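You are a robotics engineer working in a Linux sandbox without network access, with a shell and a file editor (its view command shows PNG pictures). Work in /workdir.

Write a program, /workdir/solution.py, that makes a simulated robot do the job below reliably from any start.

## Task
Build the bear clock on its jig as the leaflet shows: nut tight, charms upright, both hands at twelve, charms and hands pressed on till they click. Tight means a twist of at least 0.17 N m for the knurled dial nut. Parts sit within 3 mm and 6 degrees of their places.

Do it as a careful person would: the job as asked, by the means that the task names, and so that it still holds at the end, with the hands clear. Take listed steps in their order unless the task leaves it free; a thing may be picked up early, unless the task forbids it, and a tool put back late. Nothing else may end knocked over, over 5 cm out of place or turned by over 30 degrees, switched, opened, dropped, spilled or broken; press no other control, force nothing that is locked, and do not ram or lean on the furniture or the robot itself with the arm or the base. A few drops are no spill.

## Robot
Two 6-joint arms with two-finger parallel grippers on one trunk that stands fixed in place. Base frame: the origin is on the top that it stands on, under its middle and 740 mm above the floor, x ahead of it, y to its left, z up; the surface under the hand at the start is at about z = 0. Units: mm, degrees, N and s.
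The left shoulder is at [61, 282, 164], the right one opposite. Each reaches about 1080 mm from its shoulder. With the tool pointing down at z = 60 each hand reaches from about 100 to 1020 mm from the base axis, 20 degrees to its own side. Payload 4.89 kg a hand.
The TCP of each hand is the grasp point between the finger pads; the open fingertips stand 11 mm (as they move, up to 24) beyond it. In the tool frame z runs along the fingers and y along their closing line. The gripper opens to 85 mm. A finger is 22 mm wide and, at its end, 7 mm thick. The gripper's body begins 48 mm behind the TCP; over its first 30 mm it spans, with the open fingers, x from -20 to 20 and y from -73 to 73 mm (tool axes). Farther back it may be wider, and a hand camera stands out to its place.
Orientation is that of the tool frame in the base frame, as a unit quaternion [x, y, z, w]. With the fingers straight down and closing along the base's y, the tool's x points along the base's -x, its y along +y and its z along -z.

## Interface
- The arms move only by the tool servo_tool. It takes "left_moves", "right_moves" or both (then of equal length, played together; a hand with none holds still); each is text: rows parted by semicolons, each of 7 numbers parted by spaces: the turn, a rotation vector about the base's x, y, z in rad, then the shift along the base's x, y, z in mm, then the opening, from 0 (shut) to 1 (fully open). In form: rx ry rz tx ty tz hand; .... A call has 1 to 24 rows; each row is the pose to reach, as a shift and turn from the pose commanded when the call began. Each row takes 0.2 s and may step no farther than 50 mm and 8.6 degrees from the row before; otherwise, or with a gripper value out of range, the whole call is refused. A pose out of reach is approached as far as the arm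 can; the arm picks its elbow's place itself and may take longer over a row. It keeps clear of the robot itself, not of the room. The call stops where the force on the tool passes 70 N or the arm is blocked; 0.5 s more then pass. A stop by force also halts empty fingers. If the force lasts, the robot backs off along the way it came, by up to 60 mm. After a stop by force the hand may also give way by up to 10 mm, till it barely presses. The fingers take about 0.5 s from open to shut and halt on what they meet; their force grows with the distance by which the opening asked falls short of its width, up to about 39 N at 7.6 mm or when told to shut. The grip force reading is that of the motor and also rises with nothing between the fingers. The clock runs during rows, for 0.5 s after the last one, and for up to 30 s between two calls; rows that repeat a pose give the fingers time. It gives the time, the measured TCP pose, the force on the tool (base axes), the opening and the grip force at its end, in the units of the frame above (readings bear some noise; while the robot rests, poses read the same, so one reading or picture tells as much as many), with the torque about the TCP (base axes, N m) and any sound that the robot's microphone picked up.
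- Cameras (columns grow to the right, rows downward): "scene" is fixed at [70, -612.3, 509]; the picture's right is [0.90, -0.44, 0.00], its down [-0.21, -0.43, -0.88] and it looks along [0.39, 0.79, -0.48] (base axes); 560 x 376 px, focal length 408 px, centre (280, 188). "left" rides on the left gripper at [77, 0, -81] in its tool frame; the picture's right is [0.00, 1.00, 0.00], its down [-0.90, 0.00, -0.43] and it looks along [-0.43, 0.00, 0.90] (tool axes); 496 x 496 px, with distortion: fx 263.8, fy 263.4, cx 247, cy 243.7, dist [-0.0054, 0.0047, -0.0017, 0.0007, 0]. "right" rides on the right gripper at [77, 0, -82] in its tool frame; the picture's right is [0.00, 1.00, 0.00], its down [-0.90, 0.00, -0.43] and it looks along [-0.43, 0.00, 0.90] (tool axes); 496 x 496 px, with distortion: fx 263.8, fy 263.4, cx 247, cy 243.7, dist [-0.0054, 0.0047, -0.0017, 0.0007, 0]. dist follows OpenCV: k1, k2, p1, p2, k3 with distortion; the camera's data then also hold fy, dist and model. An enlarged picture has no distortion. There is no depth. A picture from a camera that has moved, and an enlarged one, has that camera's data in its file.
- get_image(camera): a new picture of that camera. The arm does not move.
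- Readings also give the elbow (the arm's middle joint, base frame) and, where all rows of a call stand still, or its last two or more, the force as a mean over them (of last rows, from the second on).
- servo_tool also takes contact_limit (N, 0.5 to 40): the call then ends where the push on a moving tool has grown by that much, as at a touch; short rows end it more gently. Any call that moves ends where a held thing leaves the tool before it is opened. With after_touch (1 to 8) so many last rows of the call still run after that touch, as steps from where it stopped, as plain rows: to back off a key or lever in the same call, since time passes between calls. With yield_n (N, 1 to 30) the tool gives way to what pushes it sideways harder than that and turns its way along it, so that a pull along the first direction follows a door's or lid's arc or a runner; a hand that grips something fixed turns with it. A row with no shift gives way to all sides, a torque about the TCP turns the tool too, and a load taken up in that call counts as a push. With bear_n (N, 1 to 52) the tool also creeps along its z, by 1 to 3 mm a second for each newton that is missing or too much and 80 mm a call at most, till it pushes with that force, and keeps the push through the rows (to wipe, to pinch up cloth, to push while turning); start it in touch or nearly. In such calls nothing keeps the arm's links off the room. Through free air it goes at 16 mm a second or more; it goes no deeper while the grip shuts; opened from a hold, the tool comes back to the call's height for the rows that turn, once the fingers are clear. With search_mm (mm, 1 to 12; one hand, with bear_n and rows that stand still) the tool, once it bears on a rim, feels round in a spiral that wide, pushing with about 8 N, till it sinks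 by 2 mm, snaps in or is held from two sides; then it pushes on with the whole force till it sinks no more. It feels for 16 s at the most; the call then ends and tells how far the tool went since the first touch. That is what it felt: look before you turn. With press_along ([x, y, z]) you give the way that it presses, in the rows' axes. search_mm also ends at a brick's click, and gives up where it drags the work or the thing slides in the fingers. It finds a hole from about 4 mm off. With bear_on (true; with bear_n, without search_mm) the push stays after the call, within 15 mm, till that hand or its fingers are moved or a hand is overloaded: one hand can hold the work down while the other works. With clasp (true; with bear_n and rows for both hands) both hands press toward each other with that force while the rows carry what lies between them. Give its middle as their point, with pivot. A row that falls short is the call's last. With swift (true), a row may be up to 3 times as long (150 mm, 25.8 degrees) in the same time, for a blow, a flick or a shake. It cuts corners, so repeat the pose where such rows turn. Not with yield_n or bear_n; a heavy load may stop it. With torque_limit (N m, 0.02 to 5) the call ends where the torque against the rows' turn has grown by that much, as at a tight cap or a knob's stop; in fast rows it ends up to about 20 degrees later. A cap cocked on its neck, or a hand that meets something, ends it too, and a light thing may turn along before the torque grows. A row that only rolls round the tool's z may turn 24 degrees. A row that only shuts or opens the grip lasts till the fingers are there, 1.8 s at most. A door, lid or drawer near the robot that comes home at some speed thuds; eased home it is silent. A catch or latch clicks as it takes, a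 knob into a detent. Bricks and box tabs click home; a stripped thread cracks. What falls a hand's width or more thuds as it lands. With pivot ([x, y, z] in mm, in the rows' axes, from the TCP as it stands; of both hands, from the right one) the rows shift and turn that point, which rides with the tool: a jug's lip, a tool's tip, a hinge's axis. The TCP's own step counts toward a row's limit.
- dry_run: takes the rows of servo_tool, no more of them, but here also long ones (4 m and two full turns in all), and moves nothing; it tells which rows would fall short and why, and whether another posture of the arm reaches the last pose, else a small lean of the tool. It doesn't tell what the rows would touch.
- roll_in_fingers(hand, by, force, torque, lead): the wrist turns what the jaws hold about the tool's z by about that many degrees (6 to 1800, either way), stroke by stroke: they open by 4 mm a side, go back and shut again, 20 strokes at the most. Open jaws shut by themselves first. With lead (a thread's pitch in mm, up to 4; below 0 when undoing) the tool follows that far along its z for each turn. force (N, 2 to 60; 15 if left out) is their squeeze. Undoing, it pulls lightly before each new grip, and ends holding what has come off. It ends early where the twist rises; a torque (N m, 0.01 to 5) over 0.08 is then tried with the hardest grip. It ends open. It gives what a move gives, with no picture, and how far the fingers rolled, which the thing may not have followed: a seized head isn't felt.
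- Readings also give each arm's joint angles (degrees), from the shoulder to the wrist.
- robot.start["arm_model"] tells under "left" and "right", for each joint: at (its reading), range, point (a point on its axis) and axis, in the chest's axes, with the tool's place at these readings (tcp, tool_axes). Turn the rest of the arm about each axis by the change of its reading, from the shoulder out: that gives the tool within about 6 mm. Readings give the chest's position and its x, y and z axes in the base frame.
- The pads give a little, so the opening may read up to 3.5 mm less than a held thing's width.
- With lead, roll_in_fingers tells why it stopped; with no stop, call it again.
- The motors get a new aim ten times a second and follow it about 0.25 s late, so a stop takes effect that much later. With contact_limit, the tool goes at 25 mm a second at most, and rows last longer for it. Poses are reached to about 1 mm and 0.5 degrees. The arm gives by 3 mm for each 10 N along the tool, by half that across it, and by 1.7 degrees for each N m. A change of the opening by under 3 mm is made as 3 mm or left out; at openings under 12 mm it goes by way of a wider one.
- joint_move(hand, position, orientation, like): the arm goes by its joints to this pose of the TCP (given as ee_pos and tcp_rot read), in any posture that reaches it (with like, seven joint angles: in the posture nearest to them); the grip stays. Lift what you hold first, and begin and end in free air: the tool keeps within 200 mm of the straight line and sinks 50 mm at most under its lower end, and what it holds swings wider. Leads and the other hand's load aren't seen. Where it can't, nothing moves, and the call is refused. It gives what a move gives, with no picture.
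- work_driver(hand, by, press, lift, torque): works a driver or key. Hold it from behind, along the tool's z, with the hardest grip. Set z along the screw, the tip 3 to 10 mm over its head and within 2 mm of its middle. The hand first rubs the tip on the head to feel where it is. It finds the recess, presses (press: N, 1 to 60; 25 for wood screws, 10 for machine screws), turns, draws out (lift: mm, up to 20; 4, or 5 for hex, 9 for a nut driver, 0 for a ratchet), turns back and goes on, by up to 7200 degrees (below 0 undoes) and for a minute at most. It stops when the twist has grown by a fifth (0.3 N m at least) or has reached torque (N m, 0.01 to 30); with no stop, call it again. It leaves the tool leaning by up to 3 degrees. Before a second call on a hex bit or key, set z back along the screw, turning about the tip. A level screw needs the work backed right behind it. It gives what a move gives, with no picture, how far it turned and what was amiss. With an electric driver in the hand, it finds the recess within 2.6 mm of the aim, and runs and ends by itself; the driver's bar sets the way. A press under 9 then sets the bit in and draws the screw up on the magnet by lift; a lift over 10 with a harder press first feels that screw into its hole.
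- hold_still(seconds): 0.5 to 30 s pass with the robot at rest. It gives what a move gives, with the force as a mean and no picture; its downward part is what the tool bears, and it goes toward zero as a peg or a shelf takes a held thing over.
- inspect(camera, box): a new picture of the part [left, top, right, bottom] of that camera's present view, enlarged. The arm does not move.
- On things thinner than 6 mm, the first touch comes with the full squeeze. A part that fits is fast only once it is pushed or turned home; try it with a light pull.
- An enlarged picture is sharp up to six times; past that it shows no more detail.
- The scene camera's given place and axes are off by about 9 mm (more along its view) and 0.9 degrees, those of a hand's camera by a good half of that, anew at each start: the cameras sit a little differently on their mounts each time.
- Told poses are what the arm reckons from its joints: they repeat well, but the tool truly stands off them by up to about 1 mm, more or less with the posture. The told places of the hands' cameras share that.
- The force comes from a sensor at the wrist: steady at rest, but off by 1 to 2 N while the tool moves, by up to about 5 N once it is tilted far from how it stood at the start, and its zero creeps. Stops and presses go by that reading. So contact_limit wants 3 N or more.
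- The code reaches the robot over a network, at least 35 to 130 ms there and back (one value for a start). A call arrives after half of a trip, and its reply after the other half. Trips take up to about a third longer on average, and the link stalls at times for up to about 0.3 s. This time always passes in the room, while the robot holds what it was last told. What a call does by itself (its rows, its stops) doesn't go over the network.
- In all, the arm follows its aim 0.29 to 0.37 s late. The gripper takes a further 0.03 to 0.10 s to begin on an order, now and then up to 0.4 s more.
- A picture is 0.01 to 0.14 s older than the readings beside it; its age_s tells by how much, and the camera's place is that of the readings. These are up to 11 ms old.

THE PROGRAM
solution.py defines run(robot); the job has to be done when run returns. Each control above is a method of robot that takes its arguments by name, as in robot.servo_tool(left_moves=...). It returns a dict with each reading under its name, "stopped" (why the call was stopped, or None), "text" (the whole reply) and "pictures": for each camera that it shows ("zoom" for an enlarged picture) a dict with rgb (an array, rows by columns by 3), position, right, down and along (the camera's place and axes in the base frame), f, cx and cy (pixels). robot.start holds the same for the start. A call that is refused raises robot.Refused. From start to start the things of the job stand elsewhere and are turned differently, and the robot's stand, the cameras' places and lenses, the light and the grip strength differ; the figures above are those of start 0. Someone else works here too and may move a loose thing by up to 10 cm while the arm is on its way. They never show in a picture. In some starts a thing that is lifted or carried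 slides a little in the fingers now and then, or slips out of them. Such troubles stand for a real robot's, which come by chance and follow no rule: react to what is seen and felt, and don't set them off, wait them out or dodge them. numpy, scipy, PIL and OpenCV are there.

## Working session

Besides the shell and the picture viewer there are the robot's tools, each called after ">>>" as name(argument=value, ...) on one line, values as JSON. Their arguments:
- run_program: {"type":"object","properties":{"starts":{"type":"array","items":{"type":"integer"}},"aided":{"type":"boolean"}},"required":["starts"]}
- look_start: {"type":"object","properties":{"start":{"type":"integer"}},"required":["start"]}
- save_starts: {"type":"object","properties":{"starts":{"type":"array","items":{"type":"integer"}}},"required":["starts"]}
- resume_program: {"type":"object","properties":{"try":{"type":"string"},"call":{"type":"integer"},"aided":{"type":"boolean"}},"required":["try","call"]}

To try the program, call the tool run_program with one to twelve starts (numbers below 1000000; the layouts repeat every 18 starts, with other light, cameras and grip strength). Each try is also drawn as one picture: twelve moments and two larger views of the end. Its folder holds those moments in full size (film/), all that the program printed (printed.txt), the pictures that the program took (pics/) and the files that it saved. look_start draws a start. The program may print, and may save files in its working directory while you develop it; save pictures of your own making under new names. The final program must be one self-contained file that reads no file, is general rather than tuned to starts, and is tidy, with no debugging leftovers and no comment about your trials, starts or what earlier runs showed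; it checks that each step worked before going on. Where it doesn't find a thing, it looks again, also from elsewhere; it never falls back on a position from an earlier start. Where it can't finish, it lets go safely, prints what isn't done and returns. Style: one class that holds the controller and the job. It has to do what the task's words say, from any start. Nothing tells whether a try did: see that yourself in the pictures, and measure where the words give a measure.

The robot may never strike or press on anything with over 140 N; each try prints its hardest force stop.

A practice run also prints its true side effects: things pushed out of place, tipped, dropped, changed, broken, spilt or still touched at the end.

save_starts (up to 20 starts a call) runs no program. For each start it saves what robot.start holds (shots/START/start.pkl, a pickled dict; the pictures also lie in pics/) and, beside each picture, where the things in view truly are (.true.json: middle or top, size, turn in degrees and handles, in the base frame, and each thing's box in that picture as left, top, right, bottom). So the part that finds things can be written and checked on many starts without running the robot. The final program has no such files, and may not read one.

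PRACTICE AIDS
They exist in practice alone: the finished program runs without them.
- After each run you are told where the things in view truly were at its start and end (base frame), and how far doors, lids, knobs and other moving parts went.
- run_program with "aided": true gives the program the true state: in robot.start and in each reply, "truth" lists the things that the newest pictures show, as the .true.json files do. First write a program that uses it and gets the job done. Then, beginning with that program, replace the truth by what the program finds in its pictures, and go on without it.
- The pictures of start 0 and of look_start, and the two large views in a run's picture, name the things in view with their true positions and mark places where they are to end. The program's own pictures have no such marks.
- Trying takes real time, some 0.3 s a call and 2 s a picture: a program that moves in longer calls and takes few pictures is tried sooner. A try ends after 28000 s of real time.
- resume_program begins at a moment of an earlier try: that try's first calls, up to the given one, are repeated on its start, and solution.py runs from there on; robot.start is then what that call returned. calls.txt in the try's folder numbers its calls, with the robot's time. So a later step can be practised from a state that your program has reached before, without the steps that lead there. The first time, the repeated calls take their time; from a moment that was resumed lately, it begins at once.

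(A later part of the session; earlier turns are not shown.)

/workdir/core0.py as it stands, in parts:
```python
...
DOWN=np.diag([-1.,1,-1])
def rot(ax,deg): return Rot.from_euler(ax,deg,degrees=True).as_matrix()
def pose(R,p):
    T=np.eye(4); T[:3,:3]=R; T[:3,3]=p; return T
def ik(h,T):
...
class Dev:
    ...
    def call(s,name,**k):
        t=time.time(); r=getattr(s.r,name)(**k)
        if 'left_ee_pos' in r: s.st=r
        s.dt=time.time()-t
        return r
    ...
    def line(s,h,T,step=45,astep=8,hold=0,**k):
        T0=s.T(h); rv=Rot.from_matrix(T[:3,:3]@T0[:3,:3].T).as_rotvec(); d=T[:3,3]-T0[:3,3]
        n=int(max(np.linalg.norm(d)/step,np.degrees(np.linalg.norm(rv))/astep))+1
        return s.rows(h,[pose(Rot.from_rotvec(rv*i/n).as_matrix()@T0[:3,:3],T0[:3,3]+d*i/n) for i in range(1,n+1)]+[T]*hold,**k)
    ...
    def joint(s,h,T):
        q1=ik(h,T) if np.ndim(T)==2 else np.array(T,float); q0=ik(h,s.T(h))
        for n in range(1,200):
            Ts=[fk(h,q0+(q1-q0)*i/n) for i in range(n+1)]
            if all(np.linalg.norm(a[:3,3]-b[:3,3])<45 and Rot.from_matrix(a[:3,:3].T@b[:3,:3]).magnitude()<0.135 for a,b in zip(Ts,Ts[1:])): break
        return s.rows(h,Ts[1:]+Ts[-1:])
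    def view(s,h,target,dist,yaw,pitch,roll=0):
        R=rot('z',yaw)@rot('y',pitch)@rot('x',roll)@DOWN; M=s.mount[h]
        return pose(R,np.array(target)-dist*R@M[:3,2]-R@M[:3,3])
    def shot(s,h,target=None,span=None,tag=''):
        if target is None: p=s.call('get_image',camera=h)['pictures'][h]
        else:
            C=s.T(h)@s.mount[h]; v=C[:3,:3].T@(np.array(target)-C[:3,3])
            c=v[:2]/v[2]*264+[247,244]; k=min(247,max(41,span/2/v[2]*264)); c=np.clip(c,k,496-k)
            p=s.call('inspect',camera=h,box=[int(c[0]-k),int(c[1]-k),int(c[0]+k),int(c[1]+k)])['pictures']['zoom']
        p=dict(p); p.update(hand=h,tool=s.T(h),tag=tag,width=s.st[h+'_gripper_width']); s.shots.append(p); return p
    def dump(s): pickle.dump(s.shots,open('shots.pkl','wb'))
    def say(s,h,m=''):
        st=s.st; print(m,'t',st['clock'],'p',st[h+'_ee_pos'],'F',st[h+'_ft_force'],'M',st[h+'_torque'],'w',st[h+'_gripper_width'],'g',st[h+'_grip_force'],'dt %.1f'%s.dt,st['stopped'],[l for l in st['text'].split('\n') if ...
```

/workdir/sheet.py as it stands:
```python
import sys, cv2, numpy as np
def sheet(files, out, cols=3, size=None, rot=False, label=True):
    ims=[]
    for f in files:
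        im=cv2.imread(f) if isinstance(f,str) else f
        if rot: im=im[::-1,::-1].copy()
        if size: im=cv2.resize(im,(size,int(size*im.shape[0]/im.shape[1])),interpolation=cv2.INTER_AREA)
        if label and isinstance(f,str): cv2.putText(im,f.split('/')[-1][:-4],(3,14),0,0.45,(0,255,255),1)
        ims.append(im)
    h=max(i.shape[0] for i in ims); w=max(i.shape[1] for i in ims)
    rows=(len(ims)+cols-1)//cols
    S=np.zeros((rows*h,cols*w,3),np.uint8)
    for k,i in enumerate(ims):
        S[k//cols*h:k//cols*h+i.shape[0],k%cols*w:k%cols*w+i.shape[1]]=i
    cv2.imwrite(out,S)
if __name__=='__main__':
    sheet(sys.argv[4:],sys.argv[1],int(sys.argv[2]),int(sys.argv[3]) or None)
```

>>> run_program(starts=[12])

```text
start 12: the program crashed; ended at 90 s after 70 calls; force stops 0; side effects: none; picture: runs/006_start12/film.png
truly, at the start (base frame, mm): clock movement middle [488.0, 357.0, 27.0], turned -62.0 degrees; bear dial middle [313.0, 624.0, 65.0], turned -59.0 degrees; knurled dial nut middle [519.0, 176.0, 5.0], turned -1.0 degrees; pegged bear middle [84.0, 201.0, 9.0], turned 77.0 degrees; pegged bear middle [230.0, 113.0, 16.0], turned -85.0 degrees; pegged bear middle [191.0, 10.0, 10.0], turned 103.0 degrees; pegged bear middle [230.0, -77.0, 9.0], turned -86.0 degrees; pegged heart middle [398.0, 92.0, 9.0], turned -59.0 degrees; pegged heart middle [442.0, 274.0, 9.0], turned 52.0 degrees; pegged heart middle [242.0, 227.0, 9.0], turned -68.0 degrees; pegged heart middle [53.0, 92.0, 9.0], turned -176.0 degrees; pegged star middle [116.0, 264.0, 9.0], turned 85.0 degrees; pegged star middle [490.0, 76.0, 9.0], turned -35.0 degrees; pegged star middle [445.0, 160.0, 9.0], turned 175.0 degrees; pegged star middle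 [165.0, 73.0, 9.0], turned -142.0 degrees; hour hand middle [424.0, 28.0, 5.0], turned -89.0 degrees
truly, at the end (base frame, mm): clock movement middle [488.0, 357.0, 27.0], turned -62.0 degrees; bear dial middle [313.0, 624.0, 65.0], turned -59.0 degrees; knurled dial nut middle [519.0, 176.0, 5.0], turned -1.0 degrees; pegged bear middle [84.0, 201.0, 9.0], turned 77.0 degrees; pegged bear middle [230.0, 113.0, 16.0], turned -85.0 degrees; pegged bear middle [191.0, 10.0, 10.0], turned 103.0 degrees; pegged bear middle [230.0, -77.0, 9.0], turned -86.0 degrees; pegged heart middle [398.0, 92.0, 9.0], turned -59.0 degrees; pegged heart middle [442.0, 274.0, 9.0], turned 52.0 degrees; pegged heart middle [242.0, 227.0, 9.0], turned -68.0 degrees; pegged star middle [116.0, 264.0, 9.0], turned 85.0 degrees; pegged star middle [490.0, 76.0, 9.0], turned -35.0 degrees; pegged star middle [445.0, 160.0, 9.0], turned 175.0 degrees; pegged star middle [165.0, 73.0, 9.0], turned -142.0 degrees; hour hand middle [424.0, 28.0, 5.0], turned -89.0 degrees; minute hand middle [477.0, -82.0, 6.0], turned -42.0 degrees
 force on the tool changed by as much as was asked; the commanded pose now lies on the row's line, as far along as the tool got"]
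rest t 70.1 p [480.6, 530.4, 18.7] F [1.2, -1.1, 1.5] M [0.14, 0.15, 0.02] w 60.0 g 0.0 dt 1.0 None []
before t 72.4 p [479.7, 529.5, 30.4] F [-0.1, 0.1, 0.5] M [-0.02, -0.02, -0.01] w 84.8 g 0.2 dt 0.7 None ["left joints allow a turn about the tool's z of: [140.0, -200.0]"]
stopped stopped in row 13 (left hand): the force on the tool changed by as much as was asked; the commanded pose now lies on the row's line, as far along as the tool got
touch 85 t 75.5 p [480.2, 529.4, 10.8] F [0.6, -0.3, 1.3] M [0.02, 0.07, 0.02] w 85.2 g 0.7 dt 1.6 stopped in row 13 (left hand): the force on the tool changed by as much as was asked; the commanded pose now lies on the row's line, as far along as the tool got ["left joints allow a turn about the tool's z of: [140.0, -200.0]", "stopped in row 13 (left hand): the force on the tool changed by as much as was asked; the commanded pose now lies on the row's line, as far along as the tool got"]
rest t 76.6 p [480.2, 529.4, 10.8] F [0.4, -0.3, 1.2] M [0.02, 0.07, 0.01] w 85.2 g 0.3 dt 1.4 None []
[-19.95206546 -39.05316781 126.84489025  78.38086864  93.39703057
 -19.6723734 ]
 t 81.7 p [272.5, 370.4, 253.8] F [0.5, -0.6, 1.2] M [0.12, 0.04, -0.03] w 84.8 g 0.1 dt 2.0 None ["left joints allow a turn about the tool's z of: [150.0, -190.0]"]
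[ -6.99059586 -37.17220209 128.85567746  90.87753183 104.97882909
 -86.88464114]
 t 85.2 p [299.5, 377.3, 256.4] F [0.0, 0.4, -0.7] M [-0.03, 0.0, 0.01] w 84.8 g 0.0 dt 3.1 None ["left joints allow a turn about the tool's z of: [80.0, -260.0]"]
[-16.6130447  -43.7015446  129.68946562  82.34991042  86.56769482
  43.27791854]
 t 90.2 p [276.3, 329.8, 251.8] F [0.2, -0.2, 0.9] M [0.04, 0.04, 0.0] w 84.8 g 0.2 dt 3.0 None ["left joints allow a turn about the tool's z of: [210.0, -130.0]"]
None
Traceback (most recent call last):
  File "solution.py", line 97, in run
    d.joint(h,T); d.say(h); d.shot(h,[300,370,30],280,'jig'); d.shot(h,[300,370,40],120,'nest')
    ~~~~~~~^^^^^
  File "solution.py", line 62, in joint
    Ts=[fk(h,q0+(q1-q0)*i/n) for i in range(n+1)]
                 ~~^~~
TypeError: unsupported operand type(s) for -: 'NoneType' and 'float'
```

```bash
cd /workdir; d=$(ls -d runs/* | tail -1); ls $d; ls $d/pics | wc -l
```

```text
calls.txt
film
film.png
pics
printed.txt
solution.py
56
```

```bash
cd /workdir; d=runs/006_start12; grep -v "^stopped" $d/printed.txt | sed -e 's/stopped in row.*//' -e 's/\["left joints.*//' | cut -c1-200 | head -52; ls $d/pics | grep png | tr '\n' ' '; cat $d/calls.txt | head -30 | tr '\n' ';'
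```

```text
 t 3.3 p [399.5, -329.8, 299.7] F [0.4, 0.2, 0.0] M [-0.02, 0.08, 0.0] w 85.2 g 0.0 dt 2.5 None ["right joints allow a turn about the tool's z of: [180.0, -160.0]"]
dict_keys(['stopped', 'text', 'clock', 'left_ee_pos', 'left_tcp_rot', 'left_ft_force', 'left_torque', 'left_gripper_width', 'left_grip_force', 'left_joint angles', 'left_elbow', 'right_ee_pos', 'right
[-45.58172232  -8.61412454 109.05319346  82.36421731 107.5690444
 -42.765757  ]
 t 5.3 p [345.1, 624.2, 262.7] F [-0.2, -0.8, 1.8] M [0.14, -0.16, -0.06] w 85.2 g 0.0 dt 1.5 None 
[-45.6  -8.7 109.2  82.6 107.6 -42.9] [-0.13  0.2  -0.13]
[-68.5259035   -8.65936972 107.52846406  74.3092445   85.17749241
  10.42379895]
 t 8.5 p [318.8, 655.9, 262.7] F [1.2, -0.3, 2.5] M [0.16, 0.12, -0.1] w 85.2 g 0.0 dt 2.6 None 
[-68.5  -8.5 107.4  74.1  85.1  10.4] [ 0.2   0.15 -0.13]
[-84.35462098 -37.13091368 128.26634509  89.55240736  70.06018967
  85.36708927]
 t 12.2 p [298.0, 626.2, 264.9] F [1.2, 0.8, 0.0] M [-0.14, 0.2, -0.02] w 85.2 g 0.1 dt 2.8 None 
[-84.3 -37.2 128.3  89.5  70.1  85.4] [-0.01 -0.44  0.  ]
[ -42.50837452  -33.0789046   132.21934613  113.20927303  110.87923682
 -125.11319999]
 t 20.9 p [317.9, 593.1, 262.5] F [0.3, 0.9, -1.1] M [-0.03, 0.04, 0.04] w 85.2 g 0.0 dt 2.8 None 
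[ -42.6  -33.1  132.3  113.4  110.9 -125.6] [-0.7   0.85 -0.33]
[ -70.57519648  -25.01317093  123.50300656   98.48983563   90.
 -130.57519648]
 t 22.9 p [289.2, 665.9, 249.9] F [1.4, -0.6, 0.4] M [0.09, 0.2, 0.01] w 85.2 g 0.0 dt 1.3 None 
[ -70.5  -25.1  123.4   98.5   90.  -130.2] [ 0.4  -0.01  0.63]
[-30.74689204  -4.03006599 110.31059179  81.59885096 115.31377346
  -0.74881561]
 t 26.6 p [373.1, 570.1, 237.1] F [-0.7, -0.7, -0.4] M [0.13, -0.08, -0.07] w 85.2 g 0.1 dt 2.4 None 
[-30.6  -4.1 110.4  81.8 115.4  -0.7] [ 0.19 -0.52 -0.42]
[-47.97631141  16.65443502  86.7716703   59.8592638  102.60509087
 -12.92172933]
 t 28.6 p [396.7, 673.2, 239.8] F [0.1, -0.8, 4.0] M [0.32, -0.38, -0.12] w 85.2 g 0.1 dt 1.4 None 
[-48.1  16.9  86.5  59.6 102.5 -13.3] [ 0.06  0.91 -0.31]
before t 43.4 p [480.1, 530.4, 34.9] F [0.2, 0.1, 0.9] M [-0.02, 0.03, 0.02] w 0.0 g 29.2 dt 1.4 None 
touch 0 t 45.7 p [480.1, 530.0, 23.8] F [-0.2, -0.6, 1.2] M [0.07, -0.05, 0.01] w 0.0 g 29.4 dt 2.4 
rest t 46.8 p [480.1, 530.0, 23.9] F [0.4, -0.4, 0.5] M [0.05, 0.04, 0.01] w 0.0 g 29.4 dt 1.2 None []
before t 49.1 p [480.3, 530.3, 34.6] F [0.0, 0.4, -0.3] M [-0.08, -0.01, -0.01] w 14.8 g 0.1 dt 0.8 None 
touch 15 t 51.3 p [479.6, 530.2, 23.9] F [-0.2, -0.6, 1.5] M [0.09, -0.03, 0.02] w 14.8 g 0.0 dt 1.2 
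rest t 52.4 p [479.6, 530.2, 23.9] F [-0.2, -0.4, 1.1] M [0.05, -0.03, 0.02] w 14.8 g 0.0 dt 0.9 None []
before t 54.6 p [480.8, 530.0, 35.1] F [0.4, 0.2, -0.1] M [-0.05, 0.05, 0.0] w 30.0 g 0.1 dt 1.0 None 
touch 30 t 57.0 p [480.5, 529.7, 23.4] F [0.9, -0.1, 1.0] M [0.02, 0.08, 0.02] w 30.0 g 0.0 dt 1.8 
rest t 58.1 p [480.5, 529.7, 23.4] F [0.6, -0.2, 0.7] M [0.01, 0.08, 0.02] w 30.0 g 0.0 dt 1.4 None []
before t 60.4 p [479.8, 530.1, 34.9] F [0.0, -0.5, -0.4] M [0.06, 0.0, 0.0] w 44.8 g 0.0 dt 0.8 None 
touch 45 t 62.9 p [479.4, 530.1, 21.5] F [1.9, -0.6, 1.8] M [0.07, 0.25, 0.02] w 44.8 g 0.2 dt 1.5 
rest t 64.0 p [479.4, 530.1, 21.6] F [1.9, -0.7, 1.6] M [0.06, 0.28, 0.02] w 44.8 g 0.0 dt 1.7 None []
before t 66.2 p [480.5, 529.8, 35.1] F [0.3, -0.6, -0.1] M [0.07, 0.04, -0.01] w 60.0 g 0.0 dt 1.0 None 
touch 60 t 69.1 p [480.6, 530.4, 18.7] F [1.2, -1.0, 2.0] M [0.11, 0.14, 0.02] w 60.0 g 0.0 dt 2.2 
rest t 70.1 p [480.6, 530.4, 18.7] F [1.2, -1.1, 1.5] M [0.14, 0.15, 0.02] w 60.0 g 0.0 dt 1.0 None []
before t 72.4 p [479.7, 529.5, 30.4] F [-0.1, 0.1, 0.5] M [-0.02, -0.02, -0.01] w 84.8 g 0.2 dt 0.7 None 
touch 85 t 75.5 p [480.2, 529.4, 10.8] F [0.6, -0.3, 1.3] M [0.02, 0.07, 0.02] w 85.2 g 0.7 dt 1.6 
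rest t 76.6 p [480.2, 529.4, 10.8] F [0.4, -0.3, 1.2] M [0.02, 0.07, 0.01] w 85.2 g 0.3 dt 1.4 None []
[-19.95206546 -39.05316781 126.84489025  78.38086864  93.39703057
 -19.6723734 ]
 t 81.7 p [272.5, 370.4, 253.8] F [0.5, -0.6, 1.2] M [0.12, 0.04, -0.03] w 84.8 g 0.1 dt 2.0 None 
[ -6.99059586 -37.17220209 128.85567746  90.87753183 104.97882909
000_left.png 000_right.png 000_scene.png 004_zoom.png 006_zoom.png 009_zoom.png 013_zoom.png 016_zoom.png 018_zoom.png 021_zoom.png 024_left.png 025_zoom.png 028_left.png 029_zoom.png 031_left.png 032_zoom.png 034_left.png 035_zoom.png 037_left.png 038_zoom.png 041_left.png 042_zoom.png 077_zoom.png 078_zoom.png 080_zoom.png 081_zoom.png 084_zoom.png 085_zoom.png 1 3.3 s servo_tool;2 5.3 s servo_tool;3 5.4 s inspect;4 8.5 s servo_tool;5 8.6 s inspect;6 12.2 s servo_tool;7 12.3 s inspect;8 17.9 s servo_tool;9 20.9 s servo_tool;10 20.9 s inspect;11 22.9 s servo_tool;12 23.0 s inspect;13 26.6 s servo_tool;14 26.7 s inspect;15 28.6 s servo_tool;16 28.7 s inspect;17 31.3 s servo_tool;18 32.4 s servo_tool;19 32.6 s get_image;20 32.7 s inspect;21 34.1 s servo_tool;22 34.2 s get_image;23 34.3 s inspect;24 35.8 s servo_tool;25 36.0 s get_image;26 36.0 s inspect;27 37.4 s servo_tool;28 37.5 s get_image;29 37.6 s inspect;30 38.9 s servo_tool;
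```

```bash
cd /workdir; d=runs/006_start12/pics; python3 sheet.py tmp/a.png 4 400 $d/004_zoom.png $d/016_zoom.png $d/018_zoom.png $d/009_zoom.png $d/024_left.png $d/025_zoom.png $d/034_left.png $d/035_zoom.png $d/041_left.png $d/042_zoom.png $d/077_zoom.png $d/078_zoom.png
```

```text
(no output)
```

View /workdir/tmp/a.png

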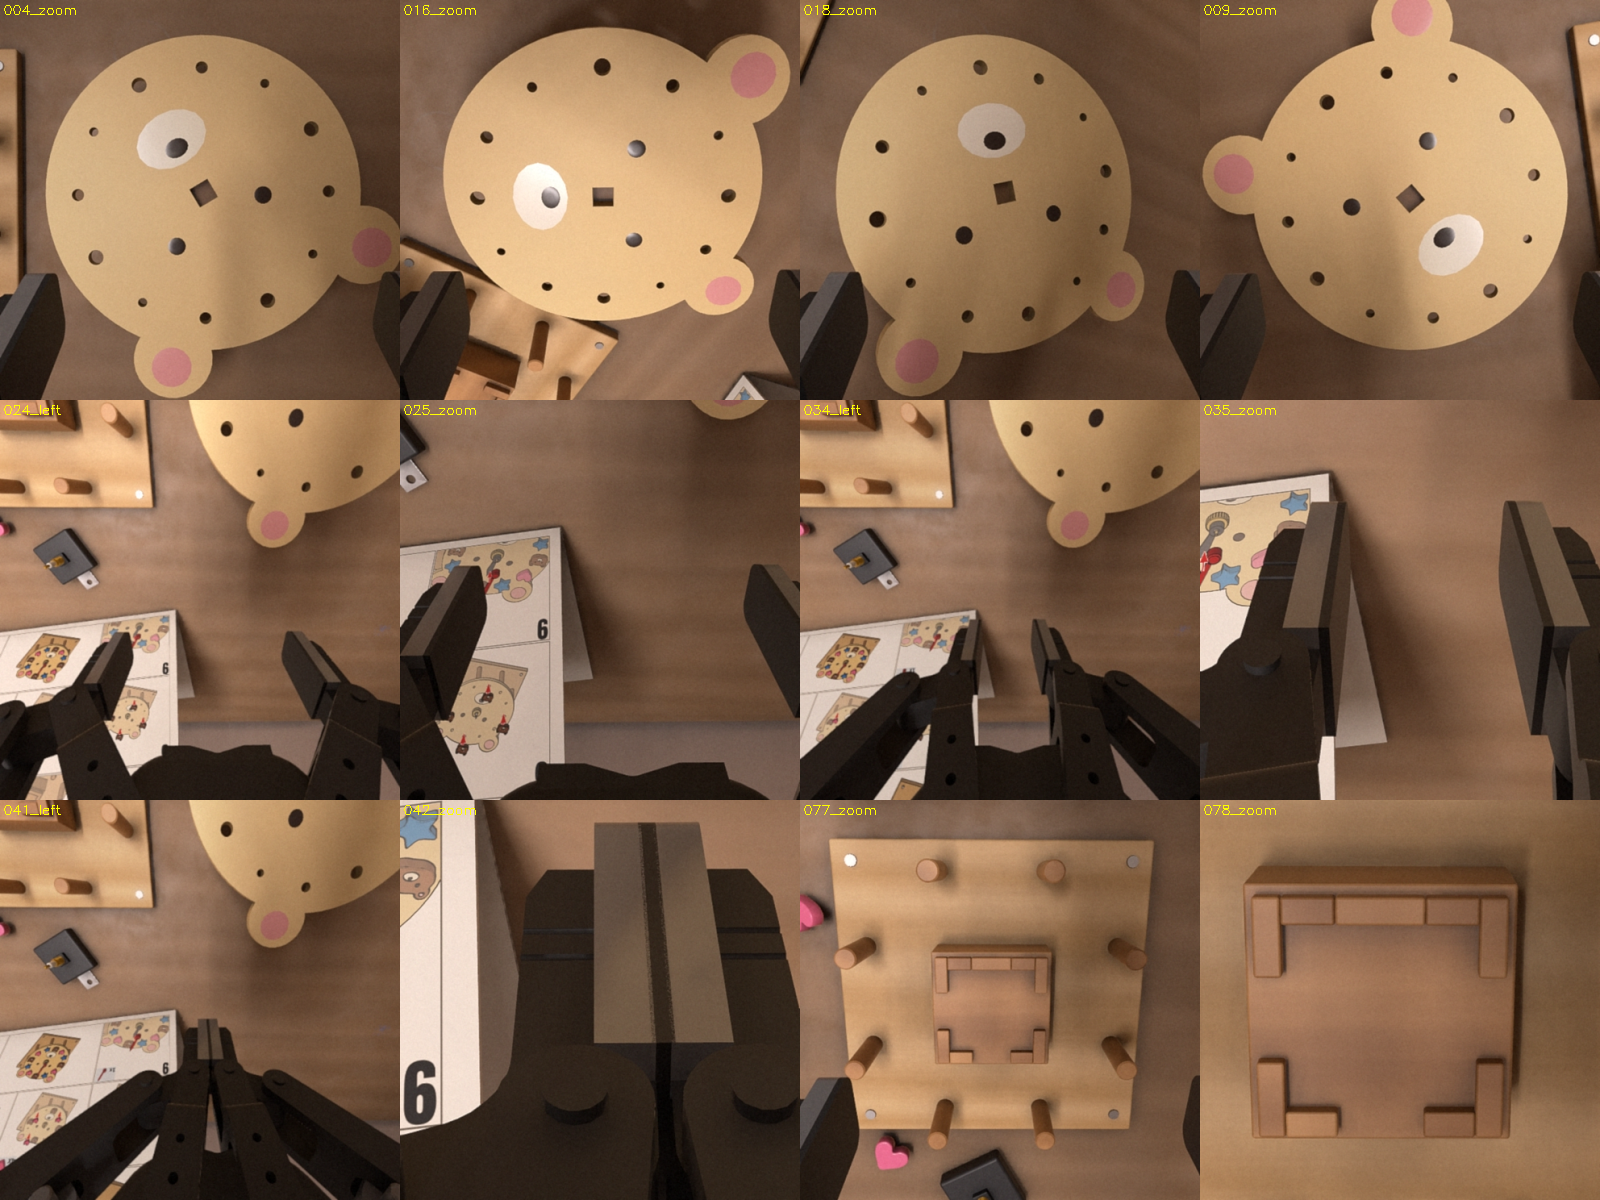

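```bash
cd /workdir; cat > vis0.py <<'EOF'
import numpy as np, cv2, json, glob
from scipy.spatial.transform import Rotation as Rot
from scipy.optimize import least_squares
from core0 import pose, rot
def load(f):
    p=json.load(open(f[:-4]+'.json')); p['rgb']=cv2.imread(f)[...,::-1].copy(); return prep(p)
def prep(p):
    U,_,V=np.linalg.svd(np.array([p['right'],p['down'],p['along']]).T)
    p['C']=pose(U@V,p['position']); p['img']=cv2.GaussianBlur(p['rgb'].astype(np.float32),(0,0),0.8); return p
def twist(x): return pose(Rot.from_rotvec(np.radians(x[3:6])).as_matrix(),x[:3])
def proj(p,P,D=np.eye(4),off=0.5):
    C=p['C']@D; v=(P-C[:3,3])@C[:3,:3]
    return v[:,:2]/v[:,2:]*p['f']+[p['cx']-off,p['cy']-off]
def unproj(p,uv,z,D=np.eye(4)):
    C=p['C']@D; uv=np.atleast_2d(uv); r=np.c_[(uv-[p['cx']-.5,p['cy']-.5])/p['f'],np.ones(len(uv))]@C[:3,:3].T
    return C[:3,3]+r*((z-C[2,3])/r[:,2:])
def circ(c,r,n,a0=0,a1=360):
    a=np.radians(np.linspace(a0,a1,n,endpoint=False)+(a1-a0)/n/2)
    return np.c_[c[0]+r*np.cos(a),c[1]+r*np.sin(a),np.full(n,c[2])],np.c_[-np.sin(a),np.cos(a),0*a]
def seg(a,b,n,m=0.12):
    a=np.array(a,float);b=np.array(b,float);t=np.linspace(m,1-m,n)[:,None]
    return a+t*(b-a),np.tile((b-a)/np.linalg.norm(b-a),(n,1))
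def cat(l): return np.vstack([x[0] for x in l]),np.vstack([x[1] for x in l])
def edges(p,uv,n,rng,sig=None):
    s=np.arange(-int(rng)-2,int(rng)+3).astype(np.float32); t=np.c_[-n[:,1],n[:,0]]
    prof=0
    for k in(-1,0,1):
        xy=((uv+k*t)[:,None]+s[None,:,None]*n[:,None]).astype(np.float32)
        prof=prof+cv2.remap(p['img'],xy[...,0],xy[...,1],cv2.INTER_LINEAR,borderMode=cv2.BORDER_REPLICATE)/3
    g=np.linalg.norm(prof[:,2:]-prof[:,:-2],axis=2); s=s[1:-1]
    k=np.argmax((g*np.exp(-.5*(s/rng)**2))[:,1:-1],1)+1; i=np.arange(len(k))
    a,b,c=g[i,k-1],g[i,k],g[i,k+1]; ok=(b>=a)&(b>=c)&(b>6)&(uv>3).all(1)&(uv<492).all(1)
    return uv+n*(s[k]+.5*(a-c)/np.minimum(a-2*b+c,-1e-6)*ok)[:,None],ok
def fit(fun,x0,pics,ranges,free=None,prior=None,verbose=True):
    "fun(x,pic)->(P,T,D[,off])"
    x=np.array(x0,float); free=np.arange(len(x)) if free is None else np.array(free)
    for rng in ranges:
        obs=[]
        for p in pics:
            P,T,*D=fun(x,p); uv=proj(p,P,*D); t=proj(p,P+.1*T,*D)-uv; t/=np.linalg.norm(t,axis=1)[:,None]
            n=np.c_[t[:,1],-t[:,0]]; e,ok=edges(p,uv,n,rng); obs.append((e,n,ok))
        def res(y):
            xx=x.copy(); xx[free]=y; out=[]
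            for p,(e,n,ok) in zip(pics,obs):
                P,T,*D=fun(xx,p); out.append(((proj(p,P,*D)-e)*n).sum(1)[ok])
            if prior: out.append(prior(xx))
            return np.concatenate(out)
        r=least_squares(res,x[free],loss='cauchy',f_scale=max(.4,rng/6),max_nfev=12); x[free]=r.x
    if verbose: print('med res',np.median(abs(r.fun)).round(3),'n',len(r.fun))
    return x
def draw(p,P,*D,scale=1,col=(0,255,0)):
    im=cv2.resize(p['rgb'][...,::-1],None,fx=scale,fy=scale,interpolation=cv2.INTER_CUBIC)
    for u in (proj(p,P,*D)+.5)*scale-.5:
        if abs(u).max()<5000: cv2.circle(im,(int(round(u[0])),int(round(u[1]))),0 if scale==1 else 1,col,-1)
    return im
EOF
cat > m_dial.py <<'EOF'
from vis0 import *
from sheet import sheet
np.set_printoptions(precision=3,suppress=True,linewidth=150)
pics=[load(f'runs/006_start12/pics/{n:03d}_zoom.png') for n in (4,6,9,13,16,18,21)]
for i,p in enumerate(pics): p['i']=i
def dial(g):
    R,Rh,r0,r1,r2,ex,ey,re,rp,px,py,sq,ix,iy,ir=g
    l=[circ((0,0,0),R,60,155,385),circ((0,0,0),R,10,72,108)]
    for k in range(12):
        a=np.radians(30*k); l.append(circ((Rh*np.sin(a),Rh*np.cos(a),0),(r0,r1,r2)[k%3],12))
    for s in(-1,1):
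        l+=[circ((s*ex,ey,0),re,16,90-s*45-85,90-s*45+85),circ((s*px,py,0),rp,16),circ((s*ix,iy,0),ir,10)]
    c=np.array([[1,1,0],[-1,1,0],[-1,-1,0],[1,-1,0]])*sq/2
    l+=[seg(c[k],c[(k+1)%4],5) for k in range(4)]
    return cat(l)
def fun(x,p):
    P,T=dial(x[10:25]); R=rot('z',x[9]); return P@R.T+x[6:9],T@R.T,twist(x[:6]),x[25]
p=pics[0]
# rough geometry from the first picture
s=496/400
pts=unproj(p,np.array([[203,192],[46,192],[78,195],[328,191],[171,367],[173,359],[173,398],[371,247],[263,194],[177,246]])*s,69)
c=pts[0]; print(c); print((pts-c)@rot('z',-59)); print(np.linalg.norm(pts-c,axis=1))
x=np.r_[np.zeros(6),313,624,69,-59, 103,82,4.6,3.7,2.9,78,83,26,13,82,85,13.5,34,20,5.5,.5]
x[6:8]=np.array([313,624])-rot('z',-59)[:2,:2]@[0,5]
import pickle; pickle.dump(x,open('tmp/x.pkl','wb'))
sheet([draw(p,*[fun(x,p)[i] for i in (0,2)]) for p in pics[:4]],'tmp/a.png',4)
EOF
python3 m_dial.py
```

```text
[306.939 624.702  69.   ]
[[  0.      0.      0.   ]
 [ 91.46  -54.89    0.   ]
 [ 73.88  -41.962   0.   ]
 [-73.237  43.16    0.   ]
 [ 80.154  91.132   0.   ]
 [ 76.163  87.14    0.   ]
 [ 89.928 110.043   0.   ]
 [-78.823  90.982   0.   ]
 [-34.281  22.159   0.   ]
 [ 34.078  22.4     0.   ]]
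[  0.    106.667  84.965  85.008 121.366 115.733 142.115 120.378  40.819  40.781]
```

```bash
cd /workdir; python3 - <<'EOF'
s=open('m_dial.py').read()
s=s[:s.index('x=np.r_')]+'''
x=np.r_[np.zeros(6),309,622,69,-59, 106,84.5,4.6,3.7,2.9,76,86,26,13,79,90,13.5,34,22,5.5,.5]
x=fit(fun,x,pics,[25,18,12,8],free=range(10),prior=lambda x:np.r_[x[:3]/5,x[3:6]/.5]*.5)
print(x)
x=fit(fun,x,pics,[6,4,3,2,2],free=range(25))
print(x)
x=fit(fun,x,pics,[2,2],free=range(26))
print(x)
for p in pics:
    def f1(y,p):
        xx=x.copy(); xx[6:10]+=y; return fun(xx,p)
    print(fit(f1,np.zeros(4),[p],[2,2]))
sheet([draw(p,*[fun(x,p)[i] for i in (0,2)]) for p in pics[:3]],'tmp/a.png',3)
'''
open('m_dial.py','w').write(s)
EOF
time python3 m_dial.py | tail -n +12
```

```text
[  0.    106.667  84.965  85.008 121.366 115.733 142.115 120.378  40.819  40.781]
med res 0.308 n 2159
[ -5.729   2.539   2.327   0.002   0.363  -0.299 310.139 621.045  69.455 -58.808 106.     84.5     4.6     3.7     2.9    76.     86.     26.
  13.     79.     90.     13.5    34.     22.      5.5     0.5  ]
med res 0.135 n 2088
[ -5.504   2.778  -0.445   0.039   0.314  -0.326 310.143 621.047  69.429 -58.781 107.099  85.227   4.973   3.945   2.948  75.768  86.408  26.753
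  13.389  79.56   90.759  14.137  34.113  21.825   5.813   0.5  ]
med res 0.135 n 2090
[ -5.691   2.612   0.618   0.073   0.288  -0.328 310.153 621.054  69.442 -58.78  106.718  84.921   4.955   3.933   2.937  75.492  86.087  26.654
  13.34   79.27   90.427  14.09   33.991  21.75    5.792   1.133]
med res 0.053 n 306
[-0.142 -0.063  0.045  0.005]
med res 0.055 n 309
[0.001 0.193 0.174 0.012]
med res 0.054 n 299
[ 0.068 -0.045 -0.013  0.004]
med res 0.057 n 307
[-0.045 -0.034 -0.352 -0.001]
med res 0.116 n 305
[ 0.136 -0.01  -0.029  0.01 ]
med res 0.069 n 313
[-0.067  0.001 -0.001 -0.023]
med res 0.09 n 299
[ 0.179 -0.     0.24  -0.008]
real	0m7.182s
user	0m11.655s
sys	0m0.076s
```

View /workdir/tmp/a.png

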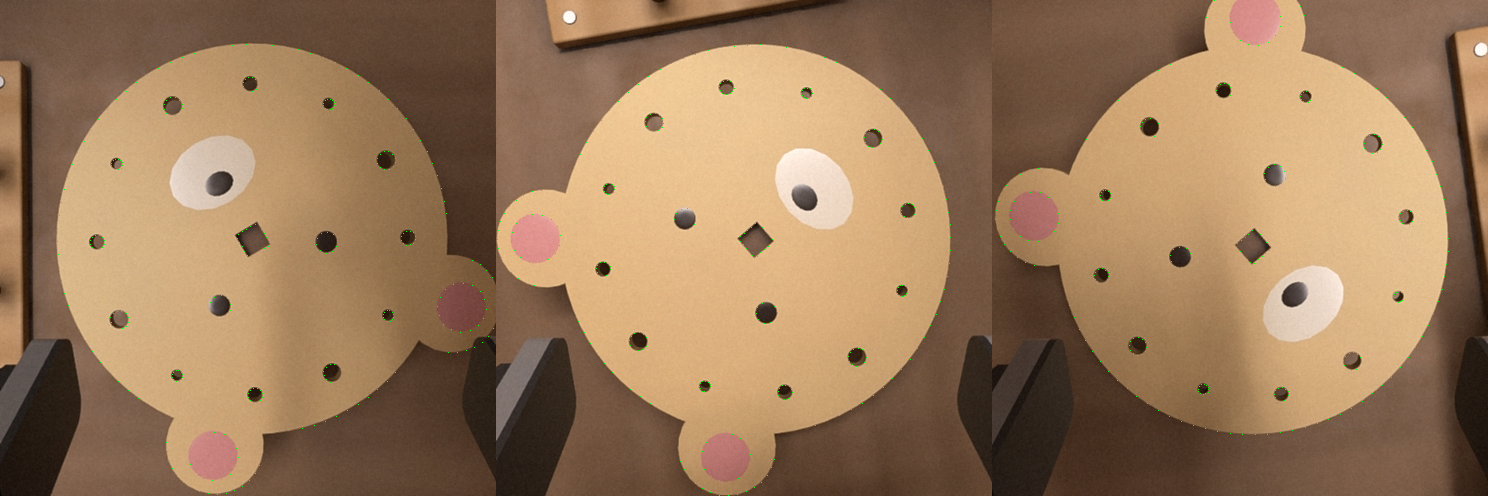

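```bash
cd /workdir; cat > m_dial2.py <<'EOF'
import vis0
from vis0 import *
exec(open('m_dial.py').read().split('def fun')[0])
def proj2(p,P,D=np.eye(4),k=(1,0,0)):
    C=p['C']@D; v=(P-C[:3,3])@C[:3,:3]
    return (v[:,:2]/v[:,2:]*k[0]+np.array(k[1:])/264)*p['f']+[p['cx']-.5,p['cy']-.5]
vis0.proj=proj2
def fun(x,p):
    P,T=dial(x[10:25]); R=rot('z',x[9]); return P@R.T+x[6:9],T@R.T,twist(x[:6]),x[25:28]
x=np.array([ -5.504,2.778,-0.445,0.039,0.314,-0.326,310.143,621.047,69.429,-58.781,107.099,85.227,4.973,3.945,2.948,75.768,86.408,26.753,13.389,79.56,90.759,14.137,34.113,21.825,5.813,1,0,0])
x[10:25]*=108/107.099
print(x[10:25])
for free in (list(range(10)),list(range(10))+[25],list(range(10))+[25,26,27]):
    y=fit(fun,x,pics,[5,3,2,2],free=free); print(y[:10],y[25:])
# each picture alone: full pose + focal
for p in pics:
    y=fit(fun,x,[p],[5,3,2,2],free=list(range(6))+[25]); print(y[:6],y[25:])
EOF
python3 m_dial2.py
```

```text
[108.     85.944   5.015   3.978   2.973  76.405  87.135  26.978  13.502  80.229  91.523  14.256  34.4    22.009   5.862]
med res 0.137 n 2091
[ -5.519   2.82   -2.944   0.043   0.308  -0.332 310.126 621.03   69.426 -58.775] [1. 0. 0.]
med res 0.136 n 2091
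[ -5.533   2.816  -3.105   0.043   0.31   -0.332 310.126 621.031  69.414 -58.774] [1.001 0.    0.   ]
med res 0.138 n 2096
[ -5.702   2.666  -2.946   0.078   0.278  -0.335 310.124 621.027  69.412 -58.774] [ 1.    -0.307 -0.308]
med res 0.049 n 306
[ -6.322   2.46  -55.168  -0.048   0.405  -0.322] [1.172 0.    0.   ]
med res 0.052 n 309
[-4.732  2.672 67.38   0.068  0.199 -0.317] [0.769 0.    0.   ]
med res 0.054 n 299
[-5.338  2.943 -3.976  0.052  0.266 -0.328] [1.003 0.    0.   ]
med res 0.057 n 308
[-4.806  3.273 89.604  0.194  0.269 -0.33 ] [0.694 0.    0.   ]
med res 0.077 n 315
[-6.924  3.567 -1.96   0.204  0.549 -0.259] [0.996 0.    0.   ]
med res 0.055 n 314
[-5.3    3.656 -2.562  0.179  0.264 -0.318] [0.999 0.    0.   ]
med res 0.064 n 300
[-4.397  2.262 -2.359 -0.05   0.124 -0.282] [0.999 0.    0.   ]
```

```bash
cd /workdir; python3 - <<'EOF'
s=open('core0.py').read()
s=s.replace("q0=ik(h,s.T(h))\n","q0=ik(h,s.T(h))\n        if q1 is None: print('unreachable'); return None\n")
open('core0.py','w').write(s)
EOF
cat core0.py > solution.py; cat >> solution.py <<'EOF'
def dry(d,h,Ts):
    T0=d.T(h)
    txt=';'.join(' '.join('%.4f'%v for v in [*Rot.from_matrix(T[:3,:3]@T0[:3,:3].T).as_rotvec(),*(T[:3,3]-T0[:3,3]),d.open[h]/85]) for T in Ts)
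    t=time.time(); r=d.r.dry_run(**{h+'_moves':txt}); print('DRY',Ts[-1][:3,3].round(),list(r.keys()),r['text'],'%.1f'%(time.time()-t))
def geometry(d):
    h='left'
    d.joint('right',pose(DOWN,[400,-330,300]))
    for tg,sp,tag in [([488,357,25],100,'movement'),([519,176,5],40,'nut'),([445,160,12],50,'star'),([398,92,12],50,'heart'),([424,28,5],80,'hour'),([230,-77,12],50,'bear')]:
        for yaw,pitch,dist in [(0,20,220),(-70,-25,230),(20,-35,230)]:
            if tag=='bear': yaw-=70
            if d.joint(h,d.view(h,tg,dist,yaw,pitch)): d.shot(h,tg,sp,tag)
    d.joint(h,d.view(h,[285,85,12],300,-30,10)); d.shot(h,[285,85,12],300,'rack')
    d.joint(h,d.view(h,[285,85,12],300,-100,-15)); d.shot(h,[285,85,12],300,'rack')
    d.line(h,pose(DOWN,[400,250,300]))
    for x in (330,290,260,230): dry(d,h,[pose(DOWN,[x,420,300]),pose(DOWN,[x,420,90])])
    d.joint(h,[-60,-20,110,90,90,0])
    h='right'
    for tg,sp,tag in [([477,-82,5],100,'minute')]:
        for yaw,pitch,dist in [(0,20,220),(45,-30,230)]:
            if d.joint(h,d.view(h,tg,dist,yaw,pitch)): d.shot(h,tg,sp,tag)
    for yaw,pitch,dist in [(90,10,330),(60,-25,330)]:
        if d.joint(h,d.view(h,[300,370,30],dist,yaw,pitch)): d.shot(h,[300,370,30],280,'jig'); d.shot(h,[300,370,40],120,'nest')
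    d.joint(h,pose(DOWN,[400,0,300]))
    for yaw,pitch,dist in [(170,-20,360),(110,-30,330),(130,-45,400)]:
        T=d.view(h,[20,0,80],dist,yaw,pitch); print(ik(h,T))
        if d.joint(h,T): d.shot(h,[0,0,80],500,tag='mast')
    d.joint(h,pose(rot('z',100)@DOWN,[250,-100,300]))
    R=rot('z',170)@DOWN
    for x,y in [(130,0),(100,0),(60,0),(60,100),(0,-100)]: dry(d,h,[pose(R,[x,y,300]),pose(R,[x,y,30])])
def survey(d):
    d.open={'left':0,'right':0}
    d.joint('right',pose(DOWN,[380,-330,340]))
    for h,tg,yaw,pitch in [('left',[330,900,0],60,15),('left',[330,600,0],60,15),('left',[330,280,0],-60,15),('left',None,0,0),('right',[330,-100,0],60,15),('right',[300,200,0],90,15),('right',[150,200,0],130,-5)]:
        if tg is None: d.joint(h,[-100,-20,100,80,90,-60]); continue
        T=d.view(h,tg,450,yaw,pitch); print(ik(h,T))
        if d.joint(h,T):
            d.say(h)
            for box in ([0,0,496,496],[0,0,290,290],[206,0,496,290]):
                p=dict(d.call('inspect',camera=h,box=box)['pictures']['zoom']); p.update(hand=h,tool=d.T(h),tag='survey'); d.shots.append(p)
def run(robot):
    d=Dev(robot)
    try:
        if abs(robot.start['left_ee_pos'][0]-523)<.5: geometry(d)
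        else: survey(d)
    finally: d.dump()
EOF
```

```text
(no output)
```

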